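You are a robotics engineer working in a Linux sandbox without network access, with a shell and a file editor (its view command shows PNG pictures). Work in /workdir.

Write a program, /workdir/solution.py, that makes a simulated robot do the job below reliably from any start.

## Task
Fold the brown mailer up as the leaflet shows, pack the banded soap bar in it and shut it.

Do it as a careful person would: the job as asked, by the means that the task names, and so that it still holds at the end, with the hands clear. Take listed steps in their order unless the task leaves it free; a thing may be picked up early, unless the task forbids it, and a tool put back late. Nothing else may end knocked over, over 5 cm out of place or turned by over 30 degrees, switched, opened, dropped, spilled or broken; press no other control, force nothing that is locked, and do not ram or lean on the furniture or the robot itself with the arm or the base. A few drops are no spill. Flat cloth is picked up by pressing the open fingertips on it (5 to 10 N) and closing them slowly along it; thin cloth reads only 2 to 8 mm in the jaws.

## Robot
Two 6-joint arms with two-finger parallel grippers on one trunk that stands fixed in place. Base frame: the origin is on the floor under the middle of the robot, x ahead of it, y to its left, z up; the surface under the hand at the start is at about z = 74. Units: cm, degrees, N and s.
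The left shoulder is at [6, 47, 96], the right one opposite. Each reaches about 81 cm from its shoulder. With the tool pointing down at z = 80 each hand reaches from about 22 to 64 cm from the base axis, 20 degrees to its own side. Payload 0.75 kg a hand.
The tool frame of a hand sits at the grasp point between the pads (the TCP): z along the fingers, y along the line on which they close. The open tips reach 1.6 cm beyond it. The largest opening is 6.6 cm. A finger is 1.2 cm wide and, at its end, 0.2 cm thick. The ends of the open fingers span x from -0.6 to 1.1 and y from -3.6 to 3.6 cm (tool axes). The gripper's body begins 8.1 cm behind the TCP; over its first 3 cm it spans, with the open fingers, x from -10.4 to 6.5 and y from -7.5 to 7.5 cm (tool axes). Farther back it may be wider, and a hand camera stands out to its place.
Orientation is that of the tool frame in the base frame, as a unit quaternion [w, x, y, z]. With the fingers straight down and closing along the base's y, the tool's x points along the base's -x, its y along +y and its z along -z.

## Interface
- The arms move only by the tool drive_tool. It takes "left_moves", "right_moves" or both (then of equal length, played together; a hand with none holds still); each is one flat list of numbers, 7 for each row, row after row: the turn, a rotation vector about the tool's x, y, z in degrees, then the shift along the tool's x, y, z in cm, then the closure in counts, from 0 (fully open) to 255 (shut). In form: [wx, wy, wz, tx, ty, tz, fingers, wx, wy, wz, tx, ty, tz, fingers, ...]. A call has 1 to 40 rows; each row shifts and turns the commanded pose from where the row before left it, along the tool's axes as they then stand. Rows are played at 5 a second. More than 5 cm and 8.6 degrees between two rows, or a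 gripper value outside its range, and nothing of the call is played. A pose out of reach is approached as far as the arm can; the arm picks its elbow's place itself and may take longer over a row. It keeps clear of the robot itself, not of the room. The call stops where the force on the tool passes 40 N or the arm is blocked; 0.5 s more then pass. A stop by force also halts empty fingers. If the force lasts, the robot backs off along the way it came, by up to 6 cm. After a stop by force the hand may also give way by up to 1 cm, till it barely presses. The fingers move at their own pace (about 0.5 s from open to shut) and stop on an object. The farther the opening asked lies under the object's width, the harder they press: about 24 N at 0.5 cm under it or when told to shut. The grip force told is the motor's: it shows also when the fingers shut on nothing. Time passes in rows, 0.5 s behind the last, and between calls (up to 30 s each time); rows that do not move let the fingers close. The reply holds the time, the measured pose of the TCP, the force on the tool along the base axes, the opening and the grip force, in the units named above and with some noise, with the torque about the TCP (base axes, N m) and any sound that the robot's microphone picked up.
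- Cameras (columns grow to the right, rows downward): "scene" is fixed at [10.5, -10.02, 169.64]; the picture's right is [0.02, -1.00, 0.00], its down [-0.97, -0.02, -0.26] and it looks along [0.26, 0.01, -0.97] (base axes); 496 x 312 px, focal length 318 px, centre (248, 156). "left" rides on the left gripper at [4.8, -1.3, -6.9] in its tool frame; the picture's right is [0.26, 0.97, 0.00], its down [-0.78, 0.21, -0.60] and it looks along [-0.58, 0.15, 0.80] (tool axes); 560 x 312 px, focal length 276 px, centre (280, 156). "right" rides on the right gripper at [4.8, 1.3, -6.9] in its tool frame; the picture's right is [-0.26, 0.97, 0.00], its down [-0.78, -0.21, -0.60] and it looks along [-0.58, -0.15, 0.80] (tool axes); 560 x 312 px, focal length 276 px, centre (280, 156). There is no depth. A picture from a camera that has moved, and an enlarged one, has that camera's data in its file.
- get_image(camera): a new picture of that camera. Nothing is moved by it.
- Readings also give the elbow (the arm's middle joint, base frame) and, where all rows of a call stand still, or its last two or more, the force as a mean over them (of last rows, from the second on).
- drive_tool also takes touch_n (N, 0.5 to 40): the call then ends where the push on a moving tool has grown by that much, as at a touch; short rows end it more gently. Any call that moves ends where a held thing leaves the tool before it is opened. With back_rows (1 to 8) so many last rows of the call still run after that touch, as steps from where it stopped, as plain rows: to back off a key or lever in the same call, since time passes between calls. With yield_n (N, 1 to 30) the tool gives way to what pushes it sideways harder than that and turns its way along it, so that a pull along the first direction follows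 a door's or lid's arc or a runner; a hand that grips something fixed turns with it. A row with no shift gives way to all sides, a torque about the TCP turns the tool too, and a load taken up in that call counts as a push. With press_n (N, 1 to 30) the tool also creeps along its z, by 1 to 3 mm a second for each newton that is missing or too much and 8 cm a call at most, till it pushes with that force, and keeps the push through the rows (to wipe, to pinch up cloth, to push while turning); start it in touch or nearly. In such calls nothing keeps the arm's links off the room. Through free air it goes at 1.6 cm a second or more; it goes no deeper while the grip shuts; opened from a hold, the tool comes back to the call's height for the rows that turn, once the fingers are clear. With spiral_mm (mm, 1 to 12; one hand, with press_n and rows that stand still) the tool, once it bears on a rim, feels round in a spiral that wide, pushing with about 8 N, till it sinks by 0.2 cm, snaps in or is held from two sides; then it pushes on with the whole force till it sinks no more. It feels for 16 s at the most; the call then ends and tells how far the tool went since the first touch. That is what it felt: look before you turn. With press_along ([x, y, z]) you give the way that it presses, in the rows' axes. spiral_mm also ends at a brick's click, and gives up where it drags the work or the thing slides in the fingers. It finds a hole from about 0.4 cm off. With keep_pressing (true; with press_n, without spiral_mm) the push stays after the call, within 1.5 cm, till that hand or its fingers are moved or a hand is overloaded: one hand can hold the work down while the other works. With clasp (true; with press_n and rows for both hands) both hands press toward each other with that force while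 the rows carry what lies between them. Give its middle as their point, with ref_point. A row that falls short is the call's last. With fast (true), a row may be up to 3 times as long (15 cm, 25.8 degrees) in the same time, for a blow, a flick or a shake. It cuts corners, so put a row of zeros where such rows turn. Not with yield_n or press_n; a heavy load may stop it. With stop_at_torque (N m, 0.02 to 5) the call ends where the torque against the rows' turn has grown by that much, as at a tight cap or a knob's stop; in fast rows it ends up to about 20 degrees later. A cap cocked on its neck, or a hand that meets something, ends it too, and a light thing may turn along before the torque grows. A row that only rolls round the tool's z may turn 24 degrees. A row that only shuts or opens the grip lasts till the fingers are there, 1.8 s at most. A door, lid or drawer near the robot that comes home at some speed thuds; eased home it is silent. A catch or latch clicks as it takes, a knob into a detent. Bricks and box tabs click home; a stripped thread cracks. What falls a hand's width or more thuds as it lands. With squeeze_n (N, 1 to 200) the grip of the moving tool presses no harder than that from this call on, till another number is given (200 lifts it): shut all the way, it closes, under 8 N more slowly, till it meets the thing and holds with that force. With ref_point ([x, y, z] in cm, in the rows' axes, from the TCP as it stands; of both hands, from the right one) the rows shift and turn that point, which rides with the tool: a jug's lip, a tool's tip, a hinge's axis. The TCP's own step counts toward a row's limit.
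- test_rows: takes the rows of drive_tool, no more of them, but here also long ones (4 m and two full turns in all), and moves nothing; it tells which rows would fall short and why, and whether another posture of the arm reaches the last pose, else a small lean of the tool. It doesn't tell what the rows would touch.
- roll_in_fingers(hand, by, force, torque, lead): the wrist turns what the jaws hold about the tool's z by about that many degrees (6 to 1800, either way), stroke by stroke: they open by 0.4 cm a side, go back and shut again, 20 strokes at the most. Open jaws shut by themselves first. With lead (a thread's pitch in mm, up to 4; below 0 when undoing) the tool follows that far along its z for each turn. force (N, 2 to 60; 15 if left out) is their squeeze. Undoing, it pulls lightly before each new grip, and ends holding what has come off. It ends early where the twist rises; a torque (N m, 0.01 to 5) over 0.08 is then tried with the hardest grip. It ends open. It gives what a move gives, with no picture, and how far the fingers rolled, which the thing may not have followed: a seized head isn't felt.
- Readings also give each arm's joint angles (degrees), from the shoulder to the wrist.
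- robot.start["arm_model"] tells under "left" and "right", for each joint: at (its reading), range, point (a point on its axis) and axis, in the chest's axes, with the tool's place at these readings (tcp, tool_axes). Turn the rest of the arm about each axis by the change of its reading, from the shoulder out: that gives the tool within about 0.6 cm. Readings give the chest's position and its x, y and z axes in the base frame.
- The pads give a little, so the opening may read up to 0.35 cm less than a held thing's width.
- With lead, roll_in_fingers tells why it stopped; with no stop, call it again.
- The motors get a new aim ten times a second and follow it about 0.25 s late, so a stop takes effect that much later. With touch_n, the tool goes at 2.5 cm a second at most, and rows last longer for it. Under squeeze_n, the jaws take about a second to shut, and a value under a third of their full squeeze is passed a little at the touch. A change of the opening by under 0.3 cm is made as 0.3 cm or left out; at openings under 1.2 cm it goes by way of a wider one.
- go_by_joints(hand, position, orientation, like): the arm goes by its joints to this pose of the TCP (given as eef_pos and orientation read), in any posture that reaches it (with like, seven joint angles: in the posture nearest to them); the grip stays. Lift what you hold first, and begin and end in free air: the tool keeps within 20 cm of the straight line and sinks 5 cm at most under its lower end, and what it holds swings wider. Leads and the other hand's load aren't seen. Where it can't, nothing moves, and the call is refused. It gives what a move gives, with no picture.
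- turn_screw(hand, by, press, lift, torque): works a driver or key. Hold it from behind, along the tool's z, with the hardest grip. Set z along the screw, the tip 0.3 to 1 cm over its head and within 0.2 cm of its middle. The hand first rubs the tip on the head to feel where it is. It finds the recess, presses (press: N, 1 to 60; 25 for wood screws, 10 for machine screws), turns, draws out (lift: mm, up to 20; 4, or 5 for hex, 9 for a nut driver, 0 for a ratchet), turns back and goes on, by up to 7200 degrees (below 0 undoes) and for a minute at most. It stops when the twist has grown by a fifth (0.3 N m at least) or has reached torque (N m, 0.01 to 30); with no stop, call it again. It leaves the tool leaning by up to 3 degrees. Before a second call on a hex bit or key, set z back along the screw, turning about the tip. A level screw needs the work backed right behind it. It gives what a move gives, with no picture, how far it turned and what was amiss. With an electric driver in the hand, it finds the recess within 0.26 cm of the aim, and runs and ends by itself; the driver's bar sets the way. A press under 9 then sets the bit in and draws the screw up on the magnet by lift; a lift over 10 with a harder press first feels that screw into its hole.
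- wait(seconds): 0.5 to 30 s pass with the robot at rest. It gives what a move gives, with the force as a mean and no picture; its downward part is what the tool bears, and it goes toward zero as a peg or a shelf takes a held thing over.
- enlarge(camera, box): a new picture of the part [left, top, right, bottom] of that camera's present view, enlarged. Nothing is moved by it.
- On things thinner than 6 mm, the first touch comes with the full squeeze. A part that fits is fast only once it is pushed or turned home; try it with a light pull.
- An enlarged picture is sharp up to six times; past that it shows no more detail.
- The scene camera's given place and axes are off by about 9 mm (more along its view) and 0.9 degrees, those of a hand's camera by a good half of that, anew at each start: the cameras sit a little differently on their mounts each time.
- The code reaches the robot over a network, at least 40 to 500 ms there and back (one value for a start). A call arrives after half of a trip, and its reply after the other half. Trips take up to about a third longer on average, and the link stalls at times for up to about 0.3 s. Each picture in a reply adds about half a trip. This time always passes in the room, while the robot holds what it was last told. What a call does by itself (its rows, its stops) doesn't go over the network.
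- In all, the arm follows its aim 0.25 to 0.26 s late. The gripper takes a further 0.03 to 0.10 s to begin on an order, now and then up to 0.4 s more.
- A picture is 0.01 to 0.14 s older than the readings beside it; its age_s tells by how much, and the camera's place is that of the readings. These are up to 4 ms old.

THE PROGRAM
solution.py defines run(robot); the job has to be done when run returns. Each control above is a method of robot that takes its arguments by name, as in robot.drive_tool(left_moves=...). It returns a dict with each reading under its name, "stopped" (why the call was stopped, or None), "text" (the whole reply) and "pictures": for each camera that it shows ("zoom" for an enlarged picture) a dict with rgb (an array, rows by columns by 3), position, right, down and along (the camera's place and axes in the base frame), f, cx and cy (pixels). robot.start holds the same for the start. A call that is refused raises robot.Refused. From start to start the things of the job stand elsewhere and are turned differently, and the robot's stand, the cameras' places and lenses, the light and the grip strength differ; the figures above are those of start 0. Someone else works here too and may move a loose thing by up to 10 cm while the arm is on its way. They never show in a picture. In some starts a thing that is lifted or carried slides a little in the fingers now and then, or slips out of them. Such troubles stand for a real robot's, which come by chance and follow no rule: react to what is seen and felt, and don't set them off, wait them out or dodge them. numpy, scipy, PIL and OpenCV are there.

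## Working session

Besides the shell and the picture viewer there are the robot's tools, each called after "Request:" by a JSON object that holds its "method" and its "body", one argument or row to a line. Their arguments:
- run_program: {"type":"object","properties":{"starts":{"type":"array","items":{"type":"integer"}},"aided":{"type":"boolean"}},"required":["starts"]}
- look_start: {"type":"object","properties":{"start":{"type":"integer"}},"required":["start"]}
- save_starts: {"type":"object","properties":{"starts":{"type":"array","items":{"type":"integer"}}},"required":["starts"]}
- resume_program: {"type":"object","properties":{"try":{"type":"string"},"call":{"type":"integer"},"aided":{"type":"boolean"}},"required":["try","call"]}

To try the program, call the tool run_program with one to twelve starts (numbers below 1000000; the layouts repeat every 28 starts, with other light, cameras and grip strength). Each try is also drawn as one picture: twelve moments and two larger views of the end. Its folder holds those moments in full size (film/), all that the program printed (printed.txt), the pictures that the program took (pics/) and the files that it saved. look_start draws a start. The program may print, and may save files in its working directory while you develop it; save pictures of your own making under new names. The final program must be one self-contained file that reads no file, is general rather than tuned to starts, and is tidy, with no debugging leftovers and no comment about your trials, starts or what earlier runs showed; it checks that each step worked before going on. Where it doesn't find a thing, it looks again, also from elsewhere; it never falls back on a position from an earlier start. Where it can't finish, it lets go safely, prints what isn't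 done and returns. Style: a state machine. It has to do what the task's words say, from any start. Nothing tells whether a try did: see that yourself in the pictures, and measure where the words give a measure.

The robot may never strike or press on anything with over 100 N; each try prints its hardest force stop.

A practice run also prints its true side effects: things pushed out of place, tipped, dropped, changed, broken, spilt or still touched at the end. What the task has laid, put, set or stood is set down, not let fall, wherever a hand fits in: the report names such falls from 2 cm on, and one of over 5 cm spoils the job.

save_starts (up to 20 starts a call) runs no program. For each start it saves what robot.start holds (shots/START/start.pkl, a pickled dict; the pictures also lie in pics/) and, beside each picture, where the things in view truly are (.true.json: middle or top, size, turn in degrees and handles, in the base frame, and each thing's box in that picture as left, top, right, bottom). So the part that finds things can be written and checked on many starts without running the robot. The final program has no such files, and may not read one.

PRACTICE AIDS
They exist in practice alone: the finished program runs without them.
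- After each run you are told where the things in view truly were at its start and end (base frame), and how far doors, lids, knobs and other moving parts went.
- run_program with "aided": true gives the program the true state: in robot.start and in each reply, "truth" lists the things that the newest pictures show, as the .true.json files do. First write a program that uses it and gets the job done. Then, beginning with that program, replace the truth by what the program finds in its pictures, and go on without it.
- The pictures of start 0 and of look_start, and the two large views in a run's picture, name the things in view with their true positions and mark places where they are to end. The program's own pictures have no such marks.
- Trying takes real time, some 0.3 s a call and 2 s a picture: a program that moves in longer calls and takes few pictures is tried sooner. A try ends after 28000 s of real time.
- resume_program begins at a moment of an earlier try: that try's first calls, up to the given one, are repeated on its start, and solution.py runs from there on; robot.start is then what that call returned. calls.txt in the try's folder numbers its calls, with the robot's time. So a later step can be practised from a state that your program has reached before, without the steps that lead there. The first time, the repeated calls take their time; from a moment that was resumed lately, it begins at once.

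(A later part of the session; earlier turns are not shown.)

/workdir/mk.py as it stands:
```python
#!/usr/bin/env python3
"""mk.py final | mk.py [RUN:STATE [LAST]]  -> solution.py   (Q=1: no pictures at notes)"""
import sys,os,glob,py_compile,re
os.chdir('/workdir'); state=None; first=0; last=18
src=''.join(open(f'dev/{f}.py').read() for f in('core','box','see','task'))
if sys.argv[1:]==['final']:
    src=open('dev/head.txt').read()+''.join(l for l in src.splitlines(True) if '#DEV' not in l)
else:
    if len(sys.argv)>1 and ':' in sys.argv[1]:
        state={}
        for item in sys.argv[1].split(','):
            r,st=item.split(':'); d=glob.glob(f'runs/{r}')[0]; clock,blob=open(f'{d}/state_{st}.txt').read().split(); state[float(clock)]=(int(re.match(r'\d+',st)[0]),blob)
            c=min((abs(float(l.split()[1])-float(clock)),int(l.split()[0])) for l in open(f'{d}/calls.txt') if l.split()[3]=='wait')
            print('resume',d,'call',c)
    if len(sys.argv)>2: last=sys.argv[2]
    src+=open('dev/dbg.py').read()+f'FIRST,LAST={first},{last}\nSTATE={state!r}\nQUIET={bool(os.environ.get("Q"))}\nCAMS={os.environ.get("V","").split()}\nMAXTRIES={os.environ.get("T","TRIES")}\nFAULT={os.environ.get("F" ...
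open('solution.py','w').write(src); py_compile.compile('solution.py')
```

Request:
{"method": "resume_program", "body": {
  "try": "139_start379",
  "call": 535,
  "aided": true
}}

```text
start 379: the program ran to its end; ended at 1415 s after 142 calls; force stops 0; side effects: none; picture: runs/140_start379/film.png
truly, at the start (base frame, cm): brown mailer middle [42.1, 7.3, 74.1], turned -63.0 degrees; banded soap bar middle [62.3, -13.3, 75.5], turned 25.0 degrees; brown mailer inside top [42.5, 7.5, 74.3], turned -63.0 degrees; brown mailer left outer wall middle [36.9, 17.7, 74.1], turned to -0.0 degrees (shut 90.0, open 0.0); brown mailer left wall top middle [35.5, 20.4, 74.1], turned to -0.0 degrees (shut 90.0, open 0.0); brown mailer left inner wall middle [34.1, 23.1, 74.1], turned to -0.0 degrees (shut 90.0, open 0.0); brown mailer left back ear middle [44.2, 20.4, 74.1], turned to 0.0 degrees (shut 90.0, open 0.0); brown mailer left front ear middle [30.4, 13.4, 74.1], turned to -0.0 degrees (shut 90.0, open 0.0); brown mailer back wall middle [49.2, 10.9, 74.1], turned to -0.0 degrees (shut 90.0, open 0.0); brown mailer front wall middle [35.1, 3.8, 74.1], turned to 0.0 degrees (shut 90.0, open 0.0); brown mailer left lid wing middle [51.7, 23.1, 74.1], turned to 0.0 degrees (shut 90.0, open 0.0); brown mailer lid middle [56.1, 14.4, 74.1], turned to -0.0 degrees (shut 90.0, open 0.0); brown mailer right outer wall middle [47.4, -3.0, 74.1], turned to -0.0 degrees (shut 90.0, open 0.0); brown mailer right back ear middle [53.9, 1.3, 74.1], turned to 0.0 degrees (shut 90.0, open 0.0); brown mailer right front ear middle [40.1, -5.7, 74.1], turned to -0.0 degrees (shut 90.0, open 0.0); brown mailer tuck flap middle [62.6, 17.8, 74.1],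 turned to -0.0 degrees (shut 90.0, open 0.0)
truly, at the end (base frame, cm): brown mailer right wall top middle [34.3, -1.5, 79.7], turned to 80.3 degrees (shut 90.0, open 0.0); brown mailer right outer wall middle [34.3, -1.8, 76.9], turned to 89.6 degrees (shut 90.0, open 0.0); brown mailer left wall top middle [36.3, 15.5, 79.7], turned to 81.5 degrees (shut 90.0, open 0.0); brown mailer right inner wall middle [34.4, -1.1, 77.1], turned to 98.9 degrees (shut 90.0, open 0.0); brown mailer right lid wing middle [34.5, -0.6, 77.4], turned to 90.5 degrees (shut 90.0, open 0.0); brown mailer left outer wall middle [36.3, 15.8, 76.9], turned to 89.6 degrees (shut 90.0, open 0.0); brown mailer left inner wall middle [36.2, 15.1, 77.1], turned to 97.7 degrees (shut 90.0, open 0.0); brown mailer lid middle [35.3, 7.0, 79.4], turned to 91.3 degrees (shut 90.0, open 0.0); brown mailer back wall middle [40.4, 6.4, 76.9], turned to 91.3 degrees (shut 90.0, open 0.0); brown mailer tuck flap middle [30.4, 7.6, 76.8], turned to 88.2 degrees (shut 90.0, open 0.0); brown mailer front wall middle [30.1, 7.6, 76.9], turned to 89.1 degrees (shut 90.0, open 0.0); guest soap middle [66.3, -21.3, 76.7], turned -42.0 degrees; guest soap middle [70.6, -17.1, 76.7], turned -47.0 degrees; guest soap middle [74.8, -12.9, 76.7], turned -43.0 degrees
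truly, parts that move: brown mailer left outer wall turns from 90 (shut) to 0 (open) degrees: -0 at the start, -0 to 90.3 on the way, 89.6 at the end; brown mailer left wall top turns from 90 (shut) to 0 (open) degrees: -0 at the start, -0 to 81.5 on the way, 81.5 at the end; brown mailer left inner wall turns from 90 (shut) to 0 (open) degrees: -0 at the start, -0 to 97.9 on the way, 97.7 at the end; brown mailer left back ear turns from 90 (shut) to 0 (open) degrees: 0 at the start, 0 to 89.5 on the way, 89.5 at the end; brown mailer left front ear turns from 90 (shut) to 0 (open) degrees: -0 at the start, -0 to 89.8 on the way, 89.4 at the end; brown mailer back wall turns from 90 (shut) to 0 (open) degrees: -0 at the start, -0 to 91.4 on the way, 91.3 at the end; brown mailer front wall turns from 90 (shut) to 0 (open) degrees: 0 at the start, 0 to 89.6 on the way, 89.1 at the end; brown mailer left lid wing turns from 90 (shut) to 0 (open) degrees: 0 at the start, -0.6 to 163 on the way, 93.6 at the end
```

```bash
cd /workdir; ./mk.py final; cp solution.py final_141.py; wc -l solution.py; grep -n -i "DEV\|open(\|pickle\|truth\|self.say\|self.note" solution.py | head; python3 -m pyflakes solution.py 2>&1 | head; diff final_130.py solution.py
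```

```text
1792 solution.py
python3.13: No module named pyflakes
146a147,150
>     def about(self, point):
>         """The same pose, told by the tool point that lies at `point`."""
>         return self.but(point=point, at=self.R.T @ (point - self.tcp))
> 
752,763c756,766
< def find_top(scene, views):
<     """The work top ends where the scene turns dark, and on its left where a wooden table begins."""
<     depths, widths, steps = np.arange(12, 36, 0.5), np.arange(-15, 42, 0.25), {}
<     for angle in range(-45, 46, 15):
<         light = scene.plan(scene.light, angle, depths, np.arange(-70, 25))
<         steps[angle] = ((light[3:] > 0.55) & (light[:-3] < 0.72 * light[3:])).sum(1)
<     angle = max(steps, key=lambda angle: steps[angle].max())
<     near, ends = depths[np.argmax(steps[angle] > 0.8 * steps[angle].max())] + 1.0, 0
<     for view in views:
<         bare, wood = (view.plan(image, angle, near + np.arange(3, 38), widths) > 0.5 for image in (view.bare, view.card))
<         ends += (bare[:, :-24] & bare[:, 2:-22] & ~bare[:, 6:-18] & wood[:, 14:-10] & wood[:, 24:]).sum(0)
<     if ends.max() < 12:
---
> def find_top(box, scene, views):
>     """The work top ends on its left where a wooden table begins, and toward the robot where the pictures turn dark."""
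>     depths, widths = np.arange(12, 36, 0.5), np.arange(-15, 42, 0.25)
>     ends, steps = dict.fromkeys(range(-45, 46, 15), 0), 0
>     for view in (scene, *views):
>         brown = view.card * (1 - view.mask(box))
>         for angle in ends:
>             bare, wood = (view.plan(image, angle, np.arange(23, 60), widths) > 0.5 for image in (view.bare, brown))
>             ends[angle] += (bare[:, :-24] & bare[:, 2:-22] & ~bare[:, 6:-18] & wood[:, 14:-10] & wood[:, 24:]).sum(0)
>     rival, angle = sorted(ends, key=lambda angle: ends[angle].max())[-2:]
>     if ends[angle].max() < max(20, 1.5 * ends[rival].max()):
765c768,771
<     return Top(angle, near, widths[ends.argmax()] + 1.0)
---
>     for view in (scene, *views) if angle else (scene,):      # a square edge is too like the robot's chest for the hand cameras
>         light = view.plan(view.light, angle, depths, np.arange(-70, 25))
>         steps += ((light[3:] > 0.55) & (light[:-3] < 0.72 * light[3:])).sum(1)
>     return Top(angle, depths[np.argmax(steps > 0.8 * steps.max())] + 1.0, widths[ends[angle].argmax()] + 1.0)
933a940
>         self.go = 1                              # how many times the present step has been begun
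970c977
<         """Is the mailer still where it was seen?"""
---
>         """Is the mailer still where it was seen? The arms may hide it now, so on a later go only a clear sight of it elsewhere counts."""
972c979
<         if fit < 0.45 or (np.abs(box.place - self.box.place) > (1.0, 1.0, 4.0)).any():
---
>         if (np.abs(box.place - self.box.place) > (1.0, 1.0, 4.0)).any() and (fit > 0.6 or self.go == 1):
1202c1209,1210
<         eyes.top, self.box = find_top(scene, [scene, *eyes.views(box)]), box
---
>         eyes.top = find_top(box, scene, eyes.views(box) + [view for name in HANDS for _, view in sightings[name]])
>         self.box = box
1512c1520,1521
<                 hands.travel({"right": eyes.stance("right", (8, 45, 0), target + 2 * UP, 27)})
---
>                 stance = eyes.stance("right", (8, 45, 0), target + 2 * UP, 27)
>                 hands.travel({"right": stance.about(target)})            # a hand that has to lean still looks at the target
1746c1755
< def attempt(job, state, tries):
---
> def attempt(job, state):
1750c1759
<             job.bring_to(job.site(state.place), exactly=tries > 2)
---
>             job.bring_to(job.site(state.place), exactly=job.go > 2)
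1768c1777,1778
<         if attempt(job, state, tries[state.task]):
---
>         job.go = tries[state.task]
>         if attempt(job, state):
```

Request:
{"method": "run_program", "body": {
  "starts": [400,401,402,403,404,405,406,407,408,409,410,419]
}}

```text
start 400: the program ran to its end; ended at 1202 s after 611 calls; force stops 0; side effects: none; picture: runs/141_start400/film.png
truly, at the start (base frame, cm): brown mailer middle [34.1, -1.8, 74.1], turned -106.0 degrees; banded soap bar middle [29.1, -28.4, 75.5], turned 2.0 degrees; brown mailer inside top [34.5, -1.9, 74.3], turned -106.0 degrees; guest soap middle [38.8, -37.0, 76.7], turned -88.0 degrees; guest soap middle [32.8, -37.0, 76.7], turned -92.0 degrees; guest soap middle [44.8, -37.0, 76.7], turned -93.0 degrees; guest soap middle [26.8, -37.0, 76.7], turned -87.0 degrees; brown mailer right inner wall middle [29.1, -18.8, 74.1], turned to -0.0 degrees (shut 90.0, open 0.0); brown mailer right wall top middle [29.9, -15.9, 74.1], turned to -0.0 degrees (shut 90.0, open 0.0); brown mailer right back ear middle [38.5, -14.3, 74.1], turned to 0.0 degrees (shut 90.0, open 0.0); brown mailer right outer wall middle [30.8, -13.0, 74.1], turned to -0.0 degrees (shut 90.0, open 0.0); brown mailer right lid wing middle [46.4, -15.5, 74.1], turned to 0.0 degrees (shut 90.0, open 0.0); brown mailer front wall middle [26.5, 0.4, 74.1], turned to 0.0 degrees (shut 90.0, open 0.0); brown mailer left front ear middle [29.6, 10.7, 74.1], turned to -0.0 degrees (shut 90.0, open 0.0); brown mailer left outer wall middle [37.3, 9.3, 74.1], turned to -0.0 degrees (shut 90.0, open 0.0); brown mailer left wall top middle [38.2, 12.3, 74.1], turned to -0.0 degrees (shut 90.0, open 0.0)
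truly, at the end (base frame, cm): brown mailer middle [31.9, -3.5, 74.1], turned -92.0 degrees; guest soap middle [32.8, -37.0, 76.7], turned -92.0 degrees; guest soap middle [26.8, -37.0, 76.7], turned -87.0 degrees; guest soap middle [38.8, -37.0, 76.7], turned -88.0 degrees; guest soap middle [44.8, -37.0, 76.7], turned -93.0 degrees; brown mailer right wall top middle [31.6, -12.0, 79.7], turned to 80.6 degrees (shut 90.0, open 0.0); brown mailer right outer wall middle [31.5, -12.3, 76.9], turned to 89.6 degrees (shut 90.0, open 0.0); brown mailer right inner wall middle [31.6, -11.6, 77.1], turned to 98.5 degrees (shut 90.0, open 0.0); brown mailer left wall top middle [32.3, 5.0, 79.7], turned to 81.5 degrees (shut 90.0, open 0.0); brown mailer left outer wall middle [32.3, 5.4, 76.9], turned to 89.5 degrees (shut 90.0, open 0.0); brown mailer lid middle [32.0, -3.5, 79.4], turned to 91.3 degrees (shut 90.0, open 0.0); brown mailer left inner wall middle [32.3, 4.7, 77.1], turned to 97.7 degrees (shut 90.0, open 0.0); brown mailer back wall middle [37.0, -3.7, 76.9], turned to 91.3 degrees (shut 90.0, open 0.0); brown mailer tuck flap middle [27.0, -3.3, 76.8], turned to 88.2 degrees (shut 90.0, open 0.0); brown mailer front wall middle [26.7, -3.2, 76.9], turned to 89.1 degrees (shut 90.0, open 0.0); washcloth middle [34.1, -57.7, 76.0], its own corners [[35.4, -57.5, 74.5], [42.8, -65.9, 74.5], [22.0, -57.0, 74.5], [34.5, -43.8, 74.6]], 40% lying open
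truly, parts that move: brown mailer right inner wall turns from 90 (shut) to 0 (open) degrees: -0 at the start, -0 to 111.4 on the way, 98.5 at the end; brown mailer right wall top turns from 90 (shut) to 0 (open) degrees: -0 at the start, -0.3 to 98.3 on the way, 80.6 at the end; brown mailer right back ear turns from 90 (shut) to 0 (open) degrees: 0 at the start, -34.9 to 143.4 on the way, 89.5 at the end; brown mailer right outer wall turns from 90 (shut) to 0 (open) degrees: -0 at the start, -0.2 to 90.5 on the way, 89.6 at the end; brown mailer right lid wing turns from 90 (shut) to 0 (open) degrees: 0 at the start, -0.2 to 161.7 on the way, 92.9 at the end; brown mailer front wall turns from 90 (shut) to 0 (open) degrees: 0 at the start, 0 to 138.4 on the way, 89.1 at the end; brown mailer left front ear turns from 90 (shut) to 0 (open) degrees: -0 at the start, -7.6 to 148.5 on the way, 89.4 at the end; brown mailer left outer wall turns from 90 (shut) to 0 (open) degrees: -0 at the start, -0 to 90.5 on the way, 89.5 at the end
pack the soap bar: the soap bar has been moved
the soap bar is packed and the mailer is shut

start 401: the program ran to its end; ended at 1105 s after 548 calls; force stops 0; side effects: none; picture: runs/141_start401/film.png
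truly, at the start (base frame, cm): brown mailer middle [33.7, 0.8, 74.1], turned -55.0 degrees; banded soap bar middle [41.2, -26.3, 75.5], turned -168.0 degrees; brown mailer inside top [34.0, 1.0, 74.3], turned -55.0 degrees; brown mailer left back ear middle [34.0, 14.0, 74.1], turned to 0.0 degrees (shut 90.0, open 0.0); brown mailer left outer wall middle [27.1, 10.3, 74.1], turned to -0.0 degrees (shut 90.0, open 0.0); brown mailer back wall middle [40.2, 5.3, 74.1], turned to -0.0 degrees (shut 90.0, open 0.0); brown mailer left wall top middle [25.3, 12.9, 74.1], turned to -0.0 degrees (shut 90.0, open 0.0); brown mailer left lid wing middle [41.1, 17.7, 74.1], turned to 0.0 degrees (shut 90.0, open 0.0); brown mailer left inner wall middle [23.6, 15.3, 74.1], turned to -0.0 degrees (shut 90.0, open 0.0); brown mailer lid middle [46.6, 9.7, 74.1], turned to -0.0 degrees (shut 90.0, open 0.0); brown mailer left front ear middle [21.2, 5.2, 74.1], turned to -0.0 degrees (shut 90.0, open 0.0); brown mailer front wall middle [27.2, -3.7, 74.1], turned to 0.0 degrees (shut 90.0, open 0.0); brown mailer right back ear middle [46.2, -3.6, 74.1], turned to 0.0 degrees (shut 90.0, open 0.0); brown mailer tuck flap middle [52.6, 13.9, 74.1], turned to -0.0 degrees (shut 90.0, open 0.0); brown mailer right outer wall middle [40.3, -8.7, 74.1], turned to -0.0 degrees (shut 90.0, open 0.0); brown mailer right lid wing middle [52.1, 1.8, 74.1], turned to 0.0 degrees (shut 90.0, open 0.0)
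truly, at the end (base frame, cm): brown mailer middle [32.3, -2.1, 74.1], turned -91.0 degrees; banded soap bar middle [40.2, -4.6, 75.5], turned -91.0 degrees; brown mailer inside top [32.7, -2.1, 74.3], turned -91.0 degrees; brown mailer right wall top middle [32.2, -10.6, 79.7], turned to 80.2 degrees (shut 90.0, open 0.0); brown mailer right lid wing middle [41.1, -11.8, 83.0], turned to -18.5 degrees (shut 90.0, open 0.0); brown mailer left wall top middle [32.4, 6.4, 79.7], turned to 81.4 degrees (shut 90.0, open 0.0); brown mailer left lid wing middle [40.9, 7.5, 83.4], turned to 0.1 degrees (shut 90.0, open 0.0); brown mailer right outer wall middle [32.2, -10.9, 76.9], turned to 89.6 degrees (shut 90.0, open 0.0); brown mailer right inner wall middle [32.2, -10.2, 77.1], turned to 98.9 degrees (shut 90.0, open 0.0); brown mailer left outer wall middle [32.4, 6.8, 76.9], turned to 89.6 degrees (shut 90.0, open 0.0); brown mailer left inner wall middle [32.4, 6.1, 77.1], turned to 97.8 degrees (shut 90.0, open 0.0); brown mailer lid middle [40.8, -2.2, 83.4], turned to -42.1 degrees (shut 90.0, open 0.0); brown mailer tuck flap middle [45.7, -2.3, 88.9], turned to 0.7 degrees (shut 90.0, open 0.0); brown mailer front wall middle [27.2, -2.0, 76.9], turned to 90.1 degrees (shut 90.0, open 0.0); guest soap middle [26.8, -37.0, 76.7], turned -87.0 degrees; guest soap middle [32.8, -37.0, 76.7], turned -92.0 degrees
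truly, parts that move: brown mailer left back ear turns from 90 (shut) to 0 (open) degrees: 0 at the start, -28.8 to 141.4 on the way, 89.4 at the end; brown mailer left outer wall turns from 90 (shut) to 0 (open) degrees: -0 at the start, -0 to 90.5 on the way, 89.6 at the end; brown mailer back wall turns from 90 (shut) to 0 (open) degrees: -0 at the start, -0 to 148.5 on the way, 90.2 at the end; brown mailer left wall top turns from 90 (shut) to 0 (open) degrees: -0 at the start, -0 to 97.9 on the way, 81.4 at the end; brown mailer left lid wing turns from 90 (shut) to 0 (open) degrees: 0 at the start, 0 to 0.1 on the way, 0.1 at the end; brown mailer left inner wall turns from 90 (shut) to 0 (open) degrees: -0 at the start, -0 to 110.4 on the way, 97.8 at the end; brown mailer lid turns from 90 (shut) to 0 (open) degrees: -0 at the start, -76.2 to 17.1 on the way, -42.1 at the end; brown mailer left front ear turns from 90 (shut) to 0 (open) degrees: -0 at the start, -5.4 to 148.3 on the way, 89.4 at the end
pack the soap bar: the soap bar has been moved
pack the soap bar: the mailer is not where it was
pack the soap bar: the soap bar is not in sight
pack the soap bar: the soap bar is not in sight
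pack the soap bar: the soap bar is not in sight
pack the soap bar: the soap bar is not in sight
not done: pack the soap bar, fold the tuck flap, turn the wings in, fold the right wing, fold the left wing, bring the lid forward, shut the lid

start 402: the program ran to its end; ended at 1137 s after 549 calls; force stops 0; side effects: none; picture: runs/141_start402/film.png
truly, at the start (base frame, cm): brown mailer middle [32.0, 3.1, 74.1], turned -71.0 degrees; banded soap bar middle [34.0, -23.9, 75.5], turned 14.0 degrees; brown mailer inside top [32.4, 3.2, 74.3], turned -71.0 degrees; brown mailer right inner wall middle [37.9, -13.6, 74.1], turned to -0.0 degrees (shut 90.0, open 0.0); brown mailer right wall top middle [36.9, -10.8, 74.1], turned to -0.0 degrees (shut 90.0, open 0.0); brown mailer right outer wall middle [35.9, -7.9, 74.1], turned to -0.0 degrees (shut 90.0, open 0.0); guest soap middle [38.8, -32.0, 76.7], turned -88.0 degrees; guest soap middle [32.8, -32.0, 76.7], turned -92.0 degrees; brown mailer right front ear middle [28.2, -9.6, 74.1], turned to -0.0 degrees (shut 90.0, open 0.0); guest soap middle [44.8, -32.0, 76.7], turned -93.0 degrees; brown mailer right back ear middle [42.9, -4.5, 74.1], turned to 0.0 degrees (shut 90.0, open 0.0); guest soap middle [26.8, -32.0, 76.7], turned -87.0 degrees; brown mailer back wall middle [39.5, 5.7, 74.1], turned to -0.0 degrees (shut 90.0, open 0.0); brown mailer left back ear middle [35.8, 15.8, 74.1], turned to 0.0 degrees (shut 90.0, open 0.0); brown mailer left outer wall middle [28.2, 14.0, 74.1], turned to -0.0 degrees (shut 90.0, open 0.0); brown mailer left wall top middle [27.1, 16.9, 74.1], turned to -0.0 degrees (shut 90.0, open 0.0)
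truly, at the end (base frame, cm): guest soap middle [32.8, -32.0, 76.7], turned -92.0 degrees; guest soap middle [26.8, -32.0, 76.7], turned -87.0 degrees; guest soap middle [38.8, -32.0, 76.7], turned -88.0 degrees; guest soap middle [44.8, -32.0, 76.7], turned -93.0 degrees; brown mailer right wall top middle [32.8, -9.4, 79.7], turned to 80.3 degrees (shut 90.0, open 0.0); brown mailer right outer wall middle [32.8, -9.7, 76.9], turned to 89.6 degrees (shut 90.0, open 0.0); brown mailer right inner wall middle [32.8, -9.0, 77.1], turned to 98.8 degrees (shut 90.0, open 0.0); brown mailer left wall top middle [32.4, 7.6, 79.7], turned to 80.1 degrees (shut 90.0, open 0.0); brown mailer left outer wall middle [32.4, 8.0, 76.9], turned to 89.6 degrees (shut 90.0, open 0.0); brown mailer left inner wall middle [32.4, 7.3, 77.1], turned to 99.0 degrees (shut 90.0, open 0.0); washcloth middle [34.1, -52.7, 76.0], its own corners [[35.4, -52.5, 74.5], [42.8, -60.9, 74.5], [22.0, -52.0, 74.5], [34.6, -38.8, 74.6]], 40% lying open; brown mailer lid middle [32.6, -0.9, 79.4], turned to 91.4 degrees (shut 90.0, open 0.0); brown mailer front wall middle [27.4, -1.0, 76.9], turned to 89.3 degrees (shut 90.0, open 0.0); brown mailer tuck flap middle [27.7, -1.0, 76.8], turned to 88.1 degrees (shut 90.0, open 0.0); brown mailer back wall middle [37.7, -0.8, 76.9], turned to 91.2 degrees (shut 90.0, open 0.0)
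truly, parts that move: brown mailer right inner wall turns from 90 (shut) to 0 (open) degrees: -0 at the start, -0 to 111.6 on the way, 98.8 at the end; brown mailer right wall top turns from 90 (shut) to 0 (open) degrees: -0 at the start, -0.3 to 98.3 on the way, 80.3 at the end; brown mailer right outer wall turns from 90 (shut) to 0 (open) degrees: -0 at the start, -0.2 to 90.5 on the way, 89.6 at the end; brown mailer right front ear turns from 90 (shut) to 0 (open) degrees: -0 at the start, -8.7 to 149.2 on the way, 89.4 at the end; brown mailer right back ear turns from 90 (shut) to 0 (open) degrees: 0 at the start, -26.2 to 143.2 on the way, 89.5 at the end; brown mailer back wall turns from 90 (shut) to 0 (open) degrees: -0 at the start, -0 to 147.2 on the way, 91.2 at the end; brown mailer left back ear turns from 90 (shut) to 0 (open) degrees: 0 at the start, -26.2 to 138.3 on the way, 89.5 at the end; brown mailer left outer wall turns from 90 (shut) to 0 (open) degrees: -0 at the start, -0 to 90.5 on the way, 89.6 at the end
the soap bar is packed and the mailer is shut

start 403: the program ran to its end; ended at 1465 s after 628 calls; force stops 0; side effects: none; picture: runs/141_start403/film.png
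truly, at the start (base frame, cm): brown mailer middle [35.5, -3.7, 74.1], turned -120.0 degrees; banded soap bar middle [39.2, -31.0, 75.5], turned 34.0 degrees; brown mailer inside top [35.8, -3.9, 74.3], turned -120.0 degrees; brown mailer front wall middle [28.7, 0.2, 74.1], turned to 0.0 degrees (shut 90.0, open 0.0); brown mailer left outer wall middle [41.3, 6.3, 74.1], turned to -0.0 degrees (shut 90.0, open 0.0); brown mailer left front ear middle [34.1, 9.4, 74.1], turned to -0.0 degrees (shut 90.0, open 0.0); brown mailer left wall top middle [42.8, 9.0, 74.1], turned to -0.0 degrees (shut 90.0, open 0.0); brown mailer back wall middle [42.3, -7.7, 74.1], turned to -0.0 degrees (shut 90.0, open 0.0); brown mailer left back ear middle [47.6, 1.7, 74.1], turned to 0.0 degrees (shut 90.0, open 0.0); brown mailer left inner wall middle [44.3, 11.6, 74.1], turned to -0.0 degrees (shut 90.0, open 0.0); brown mailer right front ear middle [23.4, -9.1, 74.1], turned to -0.0 degrees (shut 90.0, open 0.0); brown mailer right outer wall middle [29.7, -13.8, 74.1], turned to -0.0 degrees (shut 90.0, open 0.0); brown mailer right back ear middle [36.8, -16.9, 74.1], turned to 0.0 degrees (shut 90.0, open 0.0); brown mailer lid middle [49.0, -11.6, 74.1], turned to -0.0 degrees (shut 90.0, open 0.0); brown mailer left lid wing middle [53.9, -3.2, 74.1], turned to 0.0 degrees (shut 90.0, open 0.0); guest soap middle [38.8, -42.0, 76.7], turned -88.0 degrees
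truly, at the end (base frame, cm): brown mailer middle [33.2, -7.0, 74.1], turned -89.0 degrees; guest soap middle [32.8, -42.0, 76.7], turned -92.0 degrees; guest soap middle [26.8, -42.0, 76.7], turned -87.0 degrees; guest soap middle [38.8, -42.0, 76.7], turned -88.0 degrees; guest soap middle [44.8, -42.0, 76.7], turned -93.0 degrees; brown mailer right wall top middle [33.4, -15.5, 79.7], turned to 81.1 degrees (shut 90.0, open 0.0); brown mailer right outer wall middle [33.4, -15.8, 76.9], turned to 89.6 degrees (shut 90.0, open 0.0); brown mailer right inner wall middle [33.4, -15.1, 77.1], turned to 98.0 degrees (shut 90.0, open 0.0); brown mailer right lid wing middle [33.4, -14.5, 77.4], turned to 94.7 degrees (shut 90.0, open 0.0); brown mailer left wall top middle [33.0, 1.6, 79.7], turned to 80.7 degrees (shut 90.0, open 0.0); brown mailer left outer wall middle [33.0, 1.9, 76.9], turned to 89.6 degrees (shut 90.0, open 0.0); brown mailer left inner wall middle [33.0, 1.2, 77.1], turned to 98.5 degrees (shut 90.0, open 0.0); brown mailer lid middle [33.2, -7.0, 79.4], turned to 91.3 degrees (shut 90.0, open 0.0); brown mailer front wall middle [28.0, -7.1, 76.9], turned to 89.1 degrees (shut 90.0, open 0.0); brown mailer tuck flap middle [28.3, -7.1, 76.8], turned to 88.2 degrees (shut 90.0, open 0.0); brown mailer back wall middle [38.3, -6.9, 76.9], turned to 91.3 degrees (shut 90.0, open 0.0)
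truly, parts that move: brown mailer front wall turns from 90 (shut) to 0 (open) degrees: 0 at the start, 0 to 138.5 on the way, 89.1 at the end; brown mailer left outer wall turns from 90 (shut) to 0 (open) degrees: -0 at the start, -0 to 90.5 on the way, 89.6 at the end; brown mailer left front ear turns from 90 (shut) to 0 (open) degrees: -0 at the start, -7.9 to 154.6 on the way, 89.4 at the end; brown mailer left wall top turns from 90 (shut) to 0 (open) degrees: -0 at the start, -0 to 98.1 on the way, 80.7 at the end; brown mailer back wall turns from 90 (shut) to 0 (open) degrees: -0 at the start, -0 to 149.3 on the way, 91.3 at the end; brown mailer left back ear turns from 90 (shut) to 0 (open) degrees: 0 at the start, -32.4 to 138 on the way, 89.5 at the end; brown mailer left inner wall turns from 90 (shut) to 0 (open) degrees: -0 at the start, -0.1 to 110.2 on the way, 98.5 at the end; brown mailer right front ear turns from 90 (shut) to 0 (open) degrees: -0 at the start, -7.9 to 147.5 on the way, 89.4 at the end
the soap bar is packed and the mailer is shut

start 404: the program ran to its end; ended at 1203 s after 588 calls; force stops 0; side effects: none; picture: runs/141_start404/film.png
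truly, at the start (base frame, cm): brown mailer middle [32.5, 1.7, 74.1], turned -110.0 degrees; banded soap bar middle [37.0, -28.6, 75.5], turned 2.0 degrees; brown mailer inside top [32.8, 1.5, 74.3], turned -110.0 degrees; brown mailer left outer wall middle [36.4, 12.6, 74.1], turned to -0.0 degrees (shut 90.0, open 0.0); brown mailer back wall middle [39.9, -1.0, 74.1], turned to -0.0 degrees (shut 90.0, open 0.0); brown mailer left back ear middle [43.4, 9.1, 74.1], turned to 0.0 degrees (shut 90.0, open 0.0); brown mailer front wall middle [25.1, 4.4, 74.1], turned to 0.0 degrees (shut 90.0, open 0.0); brown mailer left wall top middle [37.5, 15.5, 74.1], turned to -0.0 degrees (shut 90.0, open 0.0); brown mailer left front ear middle [28.8, 14.4, 74.1], turned to -0.0 degrees (shut 90.0, open 0.0); brown mailer left inner wall middle [38.5, 18.3, 74.1], turned to -0.0 degrees (shut 90.0, open 0.0); guest soap middle [38.8, -37.0, 76.7], turned -88.0 degrees; guest soap middle [32.8, -37.0, 76.7], turned -92.0 degrees; guest soap middle [44.8, -37.0, 76.7], turned -93.0 degrees; brown mailer left lid wing middle [50.5, 5.4, 74.1], turned to 0.0 degrees (shut 90.0, open 0.0); brown mailer lid middle [47.2, -3.7, 74.1], turned to -0.0 degrees (shut 90.0, open 0.0); brown mailer right outer wall middle [28.5, -9.2, 74.1], turned to -0.0 degrees (shut 90.0, open 0.0)
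truly, at the end (base frame, cm): guest soap middle [32.8, -37.0, 76.7], turned -92.0 degrees; guest soap middle [26.8, -37.0, 76.7], turned -87.0 degrees; guest soap middle [38.8, -37.0, 76.7], turned -88.0 degrees; guest soap middle [44.8, -37.0, 76.7], turned -93.0 degrees; brown mailer right wall top middle [33.4, -11.2, 79.7], turned to 80.3 degrees (shut 90.0, open 0.0); brown mailer right outer wall middle [33.5, -11.5, 76.9], turned to 89.6 degrees (shut 90.0, open 0.0); brown mailer right inner wall middle [33.4, -10.8, 77.1], turned to 98.9 degrees (shut 90.0, open 0.0); brown mailer right lid wing middle [33.5, -10.3, 77.4], turned to 93.4 degrees (shut 90.0, open 0.0); brown mailer left wall top middle [32.9, 5.8, 79.7], turned to 87.2 degrees (shut 90.0, open 0.0); brown mailer left outer wall middle [32.9, 6.1, 76.9], turned to 89.5 degrees (shut 90.0, open 0.0); brown mailer left inner wall middle [32.9, 5.4, 77.0], turned to 92.0 degrees (shut 90.0, open 0.0); brown mailer lid middle [33.2, -2.7, 79.4], turned to 91.4 degrees (shut 90.0, open 0.0); brown mailer front wall middle [28.0, -2.9, 76.9], turned to 89.2 degrees (shut 90.0, open 0.0); brown mailer tuck flap middle [28.3, -2.9, 76.8], turned to 88.1 degrees (shut 90.0, open 0.0); brown mailer back wall middle [38.2, -2.5, 76.9], turned to 91.2 degrees (shut 90.0, open 0.0); washcloth middle [34.1, -57.7, 76.0], its own corners [[35.4, -57.5, 74.5], [42.8, -65.9, 74.5], [22.0, -57.0, 74.5], [34.5, -43.8, 74.6]], 40% lying open
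truly, parts that move: brown mailer left outer wall turns from 90 (shut) to 0 (open) degrees: -0 at the start, -0 to 90.5 on the way, 89.5 at the end; brown mailer back wall turns from 90 (shut) to 0 (open) degrees: -0 at the start, -0 to 149 on the way, 91.2 at the end; brown mailer left back ear turns from 90 (shut) to 0 (open) degrees: 0 at the start, -30.7 to 138.5 on the way, 89.4 at the end; brown mailer front wall turns from 90 (shut) to 0 (open) degrees: 0 at the start, 0 to 140.7 on the way, 89.2 at the end; brown mailer left wall top turns from 90 (shut) to 0 (open) degrees: -0 at the start, -0 to 96.6 on the way, 87.2 at the end; brown mailer left front ear turns from 90 (shut) to 0 (open) degrees: -0 at the start, -12.5 to 148.7 on the way, 89.4 at the end; brown mailer left inner wall turns from 90 (shut) to 0 (open) degrees: -0 at the start, -0 to 111 on the way, 92 at the end; brown mailer left lid wing turns from 90 (shut) to 0 (open) degrees: 0 at the start, -0.8 to 162.2 on the way, 92.3 at the end
the soap bar is packed and the mailer is shut

start 405: the program ran to its end; ended at 1184 s after 587 calls; force stops 0; side effects: none; picture: runs/141_start405/film.png
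truly, at the start (base frame, cm): brown mailer middle [38.1, 3.2, 74.1], turned -74.0 degrees; banded soap bar middle [32.0, -28.3, 75.5], turned -173.0 degrees; brown mailer inside top [38.5, 3.3, 74.3], turned -74.0 degrees; brown mailer left outer wall middle [34.9, 14.3, 74.1], turned to -0.0 degrees (shut 90.0, open 0.0); brown mailer left front ear middle [27.7, 11.3, 74.1], turned to -0.0 degrees (shut 90.0, open 0.0); brown mailer left wall top middle [34.0, 17.2, 74.1], turned to -0.0 degrees (shut 90.0, open 0.0); brown mailer front wall middle [30.6, 0.9, 74.1], turned to 0.0 degrees (shut 90.0, open 0.0); brown mailer left back ear middle [42.6, 15.6, 74.1], turned to 0.0 degrees (shut 90.0, open 0.0); brown mailer left inner wall middle [33.2, 20.1, 74.1], turned to -0.0 degrees (shut 90.0, open 0.0); brown mailer right front ear middle [33.7, -9.3, 74.1], turned to -0.0 degrees (shut 90.0, open 0.0); brown mailer back wall middle [45.7, 5.4, 74.1], turned to -0.0 degrees (shut 90.0, open 0.0); brown mailer right inner wall middle [43.1, -13.8, 74.1], turned to -0.0 degrees (shut 90.0, open 0.0); brown mailer right wall top middle [42.3, -10.9, 74.1], turned to -0.0 degrees (shut 90.0, open 0.0); brown mailer right outer wall middle [41.4, -8.0, 74.1], turned to -0.0 degrees (shut 90.0, open 0.0); brown mailer left lid wing middle [50.5, 16.8, 74.1], turned to 0.0 degrees (shut 90.0, open 0.0); brown mailer lid middle [53.2, 7.5, 74.1], turned to -0.0 degrees (shut 90.0, open 0.0)
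truly, at the end (base frame, cm): guest soap middle [32.8, -37.0, 76.7], turned -92.0 degrees; guest soap middle [26.8, -37.0, 76.7], turned -87.0 degrees; guest soap middle [38.8, -37.0, 76.7], turned -88.0 degrees; guest soap middle [44.8, -37.0, 76.7], turned -93.0 degrees; brown mailer right wall top middle [32.1, -12.1, 79.7], turned to 80.8 degrees (shut 90.0, open 0.0); brown mailer right outer wall middle [32.1, -12.4, 76.9], turned to 89.6 degrees (shut 90.0, open 0.0); brown mailer right inner wall middle [32.1, -11.7, 77.1], turned to 98.3 degrees (shut 90.0, open 0.0); brown mailer right lid wing middle [32.2, -11.2, 77.4], turned to 93.3 degrees (shut 90.0, open 0.0); brown mailer left wall top middle [32.2, 4.9, 79.7], turned to 81.5 degrees (shut 90.0, open 0.0); brown mailer left outer wall middle [32.2, 5.3, 76.9], turned to 89.5 degrees (shut 90.0, open 0.0); brown mailer left inner wall middle [32.2, 4.6, 77.1], turned to 97.7 degrees (shut 90.0, open 0.0); brown mailer lid middle [32.2, -3.6, 79.4], turned to 91.3 degrees (shut 90.0, open 0.0); brown mailer tuck flap middle [27.3, -3.6, 76.8], turned to 88.2 degrees (shut 90.0, open 0.0); brown mailer front wall middle [27.0, -3.6, 76.9], turned to 89.1 degrees (shut 90.0, open 0.0); brown mailer back wall middle [37.2, -3.6, 76.9], turned to 91.3 degrees (shut 90.0, open 0.0); washcloth middle [34.1, -57.7, 76.0], its own corners [[35.4, -57.5, 74.5], [42.8, -65.9, 74.5], [22.0, -57.0, 74.5], [34.5, -43.8, 74.6]], 40% lying open
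truly, parts that move: brown mailer left outer wall turns from 90 (shut) to 0 (open) degrees: -0 at the start, -0 to 90.5 on the way, 89.5 at the end; brown mailer left front ear turns from 90 (shut) to 0 (open) degrees: -0 at the start, -9 to 149.3 on the way, 89.4 at the end; brown mailer left wall top turns from 90 (shut) to 0 (open) degrees: -0 at the start, -0 to 95.6 on the way, 81.5 at the end; brown mailer front wall turns from 90 (shut) to 0 (open) degrees: 0 at the start, 0 to 139.1 on the way, 89.1 at the end; brown mailer left back ear turns from 90 (shut) to 0 (open) degrees: 0 at the start, -32.4 to 139.6 on the way, 89.5 at the end; brown mailer left inner wall turns from 90 (shut) to 0 (open) degrees: -0 at the start, -0 to 110.7 on the way, 97.7 at the end; brown mailer right front ear turns from 90 (shut) to 0 (open) degrees: -0 at the start, -9 to 151.5 on the way, 89.4 at the end; brown mailer back wall turns from 90 (shut) to 0 (open) degrees: -0 at the start, -0 to 149.4 on the way, 91.3 at the end
the soap bar is packed and the mailer is shut

start 406: the program ran to its end; ended at 1435 s after 613 calls; force stops 0; side effects: none; picture: runs/141_start406/film.png
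truly, at the start (base frame, cm): brown mailer middle [29.1, -5.3, 74.1], turned -105.0 degrees; banded soap bar middle [37.7, -26.8, 75.5], turned 29.0 degrees; brown mailer inside top [29.4, -5.4, 74.3], turned -105.0 degrees; brown mailer left outer wall middle [32.0, 6.0, 74.1], turned to -0.0 degrees (shut 90.0, open 0.0); brown mailer left back ear middle [39.3, 3.2, 74.1], turned to 0.0 degrees (shut 90.0, open 0.0); brown mailer left wall top middle [32.8, 8.9, 74.1], turned to -0.0 degrees (shut 90.0, open 0.0); brown mailer left inner wall middle [33.5, 11.8, 74.1], turned to -0.0 degrees (shut 90.0, open 0.0); brown mailer left front ear middle [24.3, 7.1, 74.1], turned to -0.0 degrees (shut 90.0, open 0.0); brown mailer back wall middle [36.7, -7.3, 74.1], turned to -0.0 degrees (shut 90.0, open 0.0); brown mailer left lid wing middle [46.7, 0.2, 74.1], turned to 0.0 degrees (shut 90.0, open 0.0); guest soap middle [32.8, -37.0, 76.7], turned -92.0 degrees; brown mailer front wall middle [21.4, -3.3, 74.1], turned to 0.0 degrees (shut 90.0, open 0.0); guest soap middle [38.8, -37.0, 76.7], turned -88.0 degrees; guest soap middle [26.8, -37.0, 76.7], turned -87.0 degrees; brown mailer lid middle [44.2, -9.2, 74.1], turned to -0.0 degrees (shut 90.0, open 0.0); brown mailer right back ear middle [33.9, -17.6, 74.1], turned to 0.0 degrees (shut 90.0, open 0.0)
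truly, at the end (base frame, cm): brown mailer middle [32.0, -3.4, 74.1], turned -90.0 degrees; guest soap middle [32.8, -37.0, 76.7], turned -92.0 degrees; guest soap middle [26.8, -37.0, 76.7], turned -87.0 degrees; guest soap middle [38.8, -37.0, 76.7], turned -88.0 degrees; brown mailer right wall top middle [32.0, -11.9, 79.7], turned to 80.6 degrees (shut 90.0, open 0.0); guest soap middle [44.8, -37.0, 76.7], turned -93.0 degrees; brown mailer right outer wall middle [32.0, -12.2, 76.9], turned to 89.6 degrees (shut 90.0, open 0.0); brown mailer right inner wall middle [32.0, -11.5, 77.1], turned to 98.5 degrees (shut 90.0, open 0.0); brown mailer left wall top middle [31.9, 5.1, 79.7], turned to 83.2 degrees (shut 90.0, open 0.0); brown mailer left outer wall middle [31.9, 5.5, 76.9], turned to 89.5 degrees (shut 90.0, open 0.0); brown mailer lid middle [32.0, -3.4, 79.4], turned to 91.4 degrees (shut 90.0, open 0.0); brown mailer left inner wall middle [31.9, 4.7, 77.1], turned to 96.0 degrees (shut 90.0, open 0.0); brown mailer tuck flap middle [27.1, -3.4, 76.8], turned to 88.1 degrees (shut 90.0, open 0.0); brown mailer front wall middle [26.8, -3.4, 76.9], turned to 89.2 degrees (shut 90.0, open 0.0); brown mailer back wall middle [37.1, -3.4, 76.9], turned to 91.2 degrees (shut 90.0, open 0.0); washcloth middle [34.1, -57.7, 76.0], its own corners [[35.4, -57.5, 74.5], [42.8, -65.9, 74.5], [22.0, -57.0, 74.5], [34.5, -43.8, 74.6]], 40% lying open
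truly, parts that move: brown mailer left outer wall turns from 90 (shut) to 0 (open) degrees: -0 at the start, -0 to 90.5 on the way, 89.5 at the end; brown mailer left back ear turns from 90 (shut) to 0 (open) degrees: 0 at the start, -32.1 to 139.6 on the way, 89.5 at the end; brown mailer left wall top turns from 90 (shut) to 0 (open) degrees: -0 at the start, -0 to 98.3 on the way, 83.2 at the end; brown mailer left inner wall turns from 90 (shut) to 0 (open) degrees: -0 at the start, -0.1 to 109.8 on the way, 96 at the end; brown mailer left front ear turns from 90 (shut) to 0 (open) degrees: -0 at the start, -11.6 to 148.6 on the way, 89.4 at the end; brown mailer back wall turns from 90 (shut) to 0 (open) degrees: -0 at the start, -0 to 149.2 on the way, 91.2 at the end; brown mailer left lid wing turns from 90 (shut) to 0 (open) degrees: 0 at the start, -0.5 to 168 on the way, 94.4 at the end; brown mailer front wall turns from 90 (shut) to 0 (open) degrees: 0 at the start, 0 to 140.3 on the way, 89.2 at the end
the soap bar is packed and the mailer is shut

start 407: the program ran to its end; ended at 1283 s after 589 calls; force stops 0; side effects: none; picture: runs/141_start407/film.png
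truly, at the start (base frame, cm): brown mailer middle [42.1, 7.3, 74.1], turned -63.0 degrees; banded soap bar middle [62.3, -13.3, 75.5], turned 25.0 degrees; brown mailer inside top [42.5, 7.5, 74.3], turned -63.0 degrees; brown mailer left front ear middle [30.4, 13.4, 74.1], turned to -0.0 degrees (shut 90.0, open 0.0); brown mailer left outer wall middle [36.9, 17.7, 74.1], turned to -0.0 degrees (shut 90.0, open 0.0); brown mailer left wall top middle [35.5, 20.4, 74.1], turned to -0.0 degrees (shut 90.0, open 0.0); brown mailer left inner wall middle [34.1, 23.1, 74.1], turned to -0.0 degrees (shut 90.0, open 0.0); brown mailer front wall middle [35.1, 3.8, 74.1], turned to 0.0 degrees (shut 90.0, open 0.0); brown mailer left back ear middle [44.2, 20.4, 74.1], turned to 0.0 degrees (shut 90.0, open 0.0); brown mailer back wall middle [49.2, 10.9, 74.1], turned to -0.0 degrees (shut 90.0, open 0.0); brown mailer right front ear middle [40.1, -5.8, 74.1], turned to -0.0 degrees (shut 90.0, open 0.0); brown mailer left lid wing middle [51.7, 23.1, 74.1], turned to 0.0 degrees (shut 90.0, open 0.0); brown mailer right outer wall middle [47.4, -3.0, 74.1], turned to -0.0 degrees (shut 90.0, open 0.0); brown mailer lid middle [56.1, 14.4, 74.1], turned to -0.0 degrees (shut 90.0, open 0.0); brown mailer right back ear middle [53.9, 1.3, 74.1], turned to 0.0 degrees (shut 90.0, open 0.0); brown mailer right wall top middle [48.8, -5.8, 74.1], turned to -0.0 degrees (shut 90.0, open 0.0)
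truly, at the end (base frame, cm): brown mailer right wall top middle [34.4, -0.8, 79.7], turned to 80.4 degrees (shut 90.0, open 0.0); brown mailer left wall top middle [36.5, 16.1, 79.7], turned to 79.7 degrees (shut 90.0, open 0.0); brown mailer right outer wall middle [34.4, -1.2, 76.9], turned to 89.6 degrees (shut 90.0, open 0.0); brown mailer right inner wall middle [34.4, -0.5, 77.1], turned to 98.7 degrees (shut 90.0, open 0.0); brown mailer right lid wing middle [34.6, 0.0, 77.4], turned to 90.5 degrees (shut 90.0, open 0.0); brown mailer left outer wall middle [36.5, 16.4, 76.9], turned to 89.6 degrees (shut 90.0, open 0.0); brown mailer left inner wall middle [36.5, 15.7, 77.1], turned to 99.5 degrees (shut 90.0, open 0.0); brown mailer lid middle [35.5, 7.6, 79.4], turned to 91.4 degrees (shut 90.0, open 0.0); brown mailer back wall middle [40.5, 7.0, 76.9], turned to 91.3 degrees (shut 90.0, open 0.0); brown mailer front wall middle [30.3, 8.3, 76.9], turned to 89.2 degrees (shut 90.0, open 0.0); guest soap middle [66.3, -21.4, 76.7], turned -42.0 degrees; guest soap middle [70.6, -17.1, 76.7], turned -47.0 degrees; guest soap middle [74.8, -12.9, 76.7], turned -43.0 degrees; mailer leaflet middle [80.4, 32.0, 87.3], turned -42.0 degrees
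truly, parts that move: brown mailer left front ear turns from 90 (shut) to 0 (open) degrees: -0 at the start, -10.8 to 147.5 on the way, 89.4 at the end; brown mailer left outer wall turns from 90 (shut) to 0 (open) degrees: -0 at the start, -0 to 90.5 on the way, 89.6 at the end; brown mailer left wall top turns from 90 (shut) to 0 (open) degrees: -0 at the start, -0 to 97.8 on the way, 79.7 at the end; brown mailer left inner wall turns from 90 (shut) to 0 (open) degrees: -0 at the start, -0 to 111.4 on the way, 99.5 at the end; brown mailer front wall turns from 90 (shut) to 0 (open) degrees: 0 at the start, 0 to 139.9 on the way, 89.2 at the end; brown mailer left back ear turns from 90 (shut) to 0 (open) degrees: 0 at the start, -27.8 to 141.4 on the way, 89.5 at the end; brown mailer back wall turns from 90 (shut) to 0 (open) degrees: -0 at the start, -0 to 148.1 on the way, 91.3 at the end; brown mailer right front ear turns from 90 (shut) to 0 (open) degrees: -0 at the start, -10.8 to 152.9 on the way, 89.4 at the end
the soap bar is packed and the mailer is shut

start 408: the program ran to its end; ended at 1106 s after 544 calls; force stops 0; side effects: none; picture: runs/141_start408/film.png
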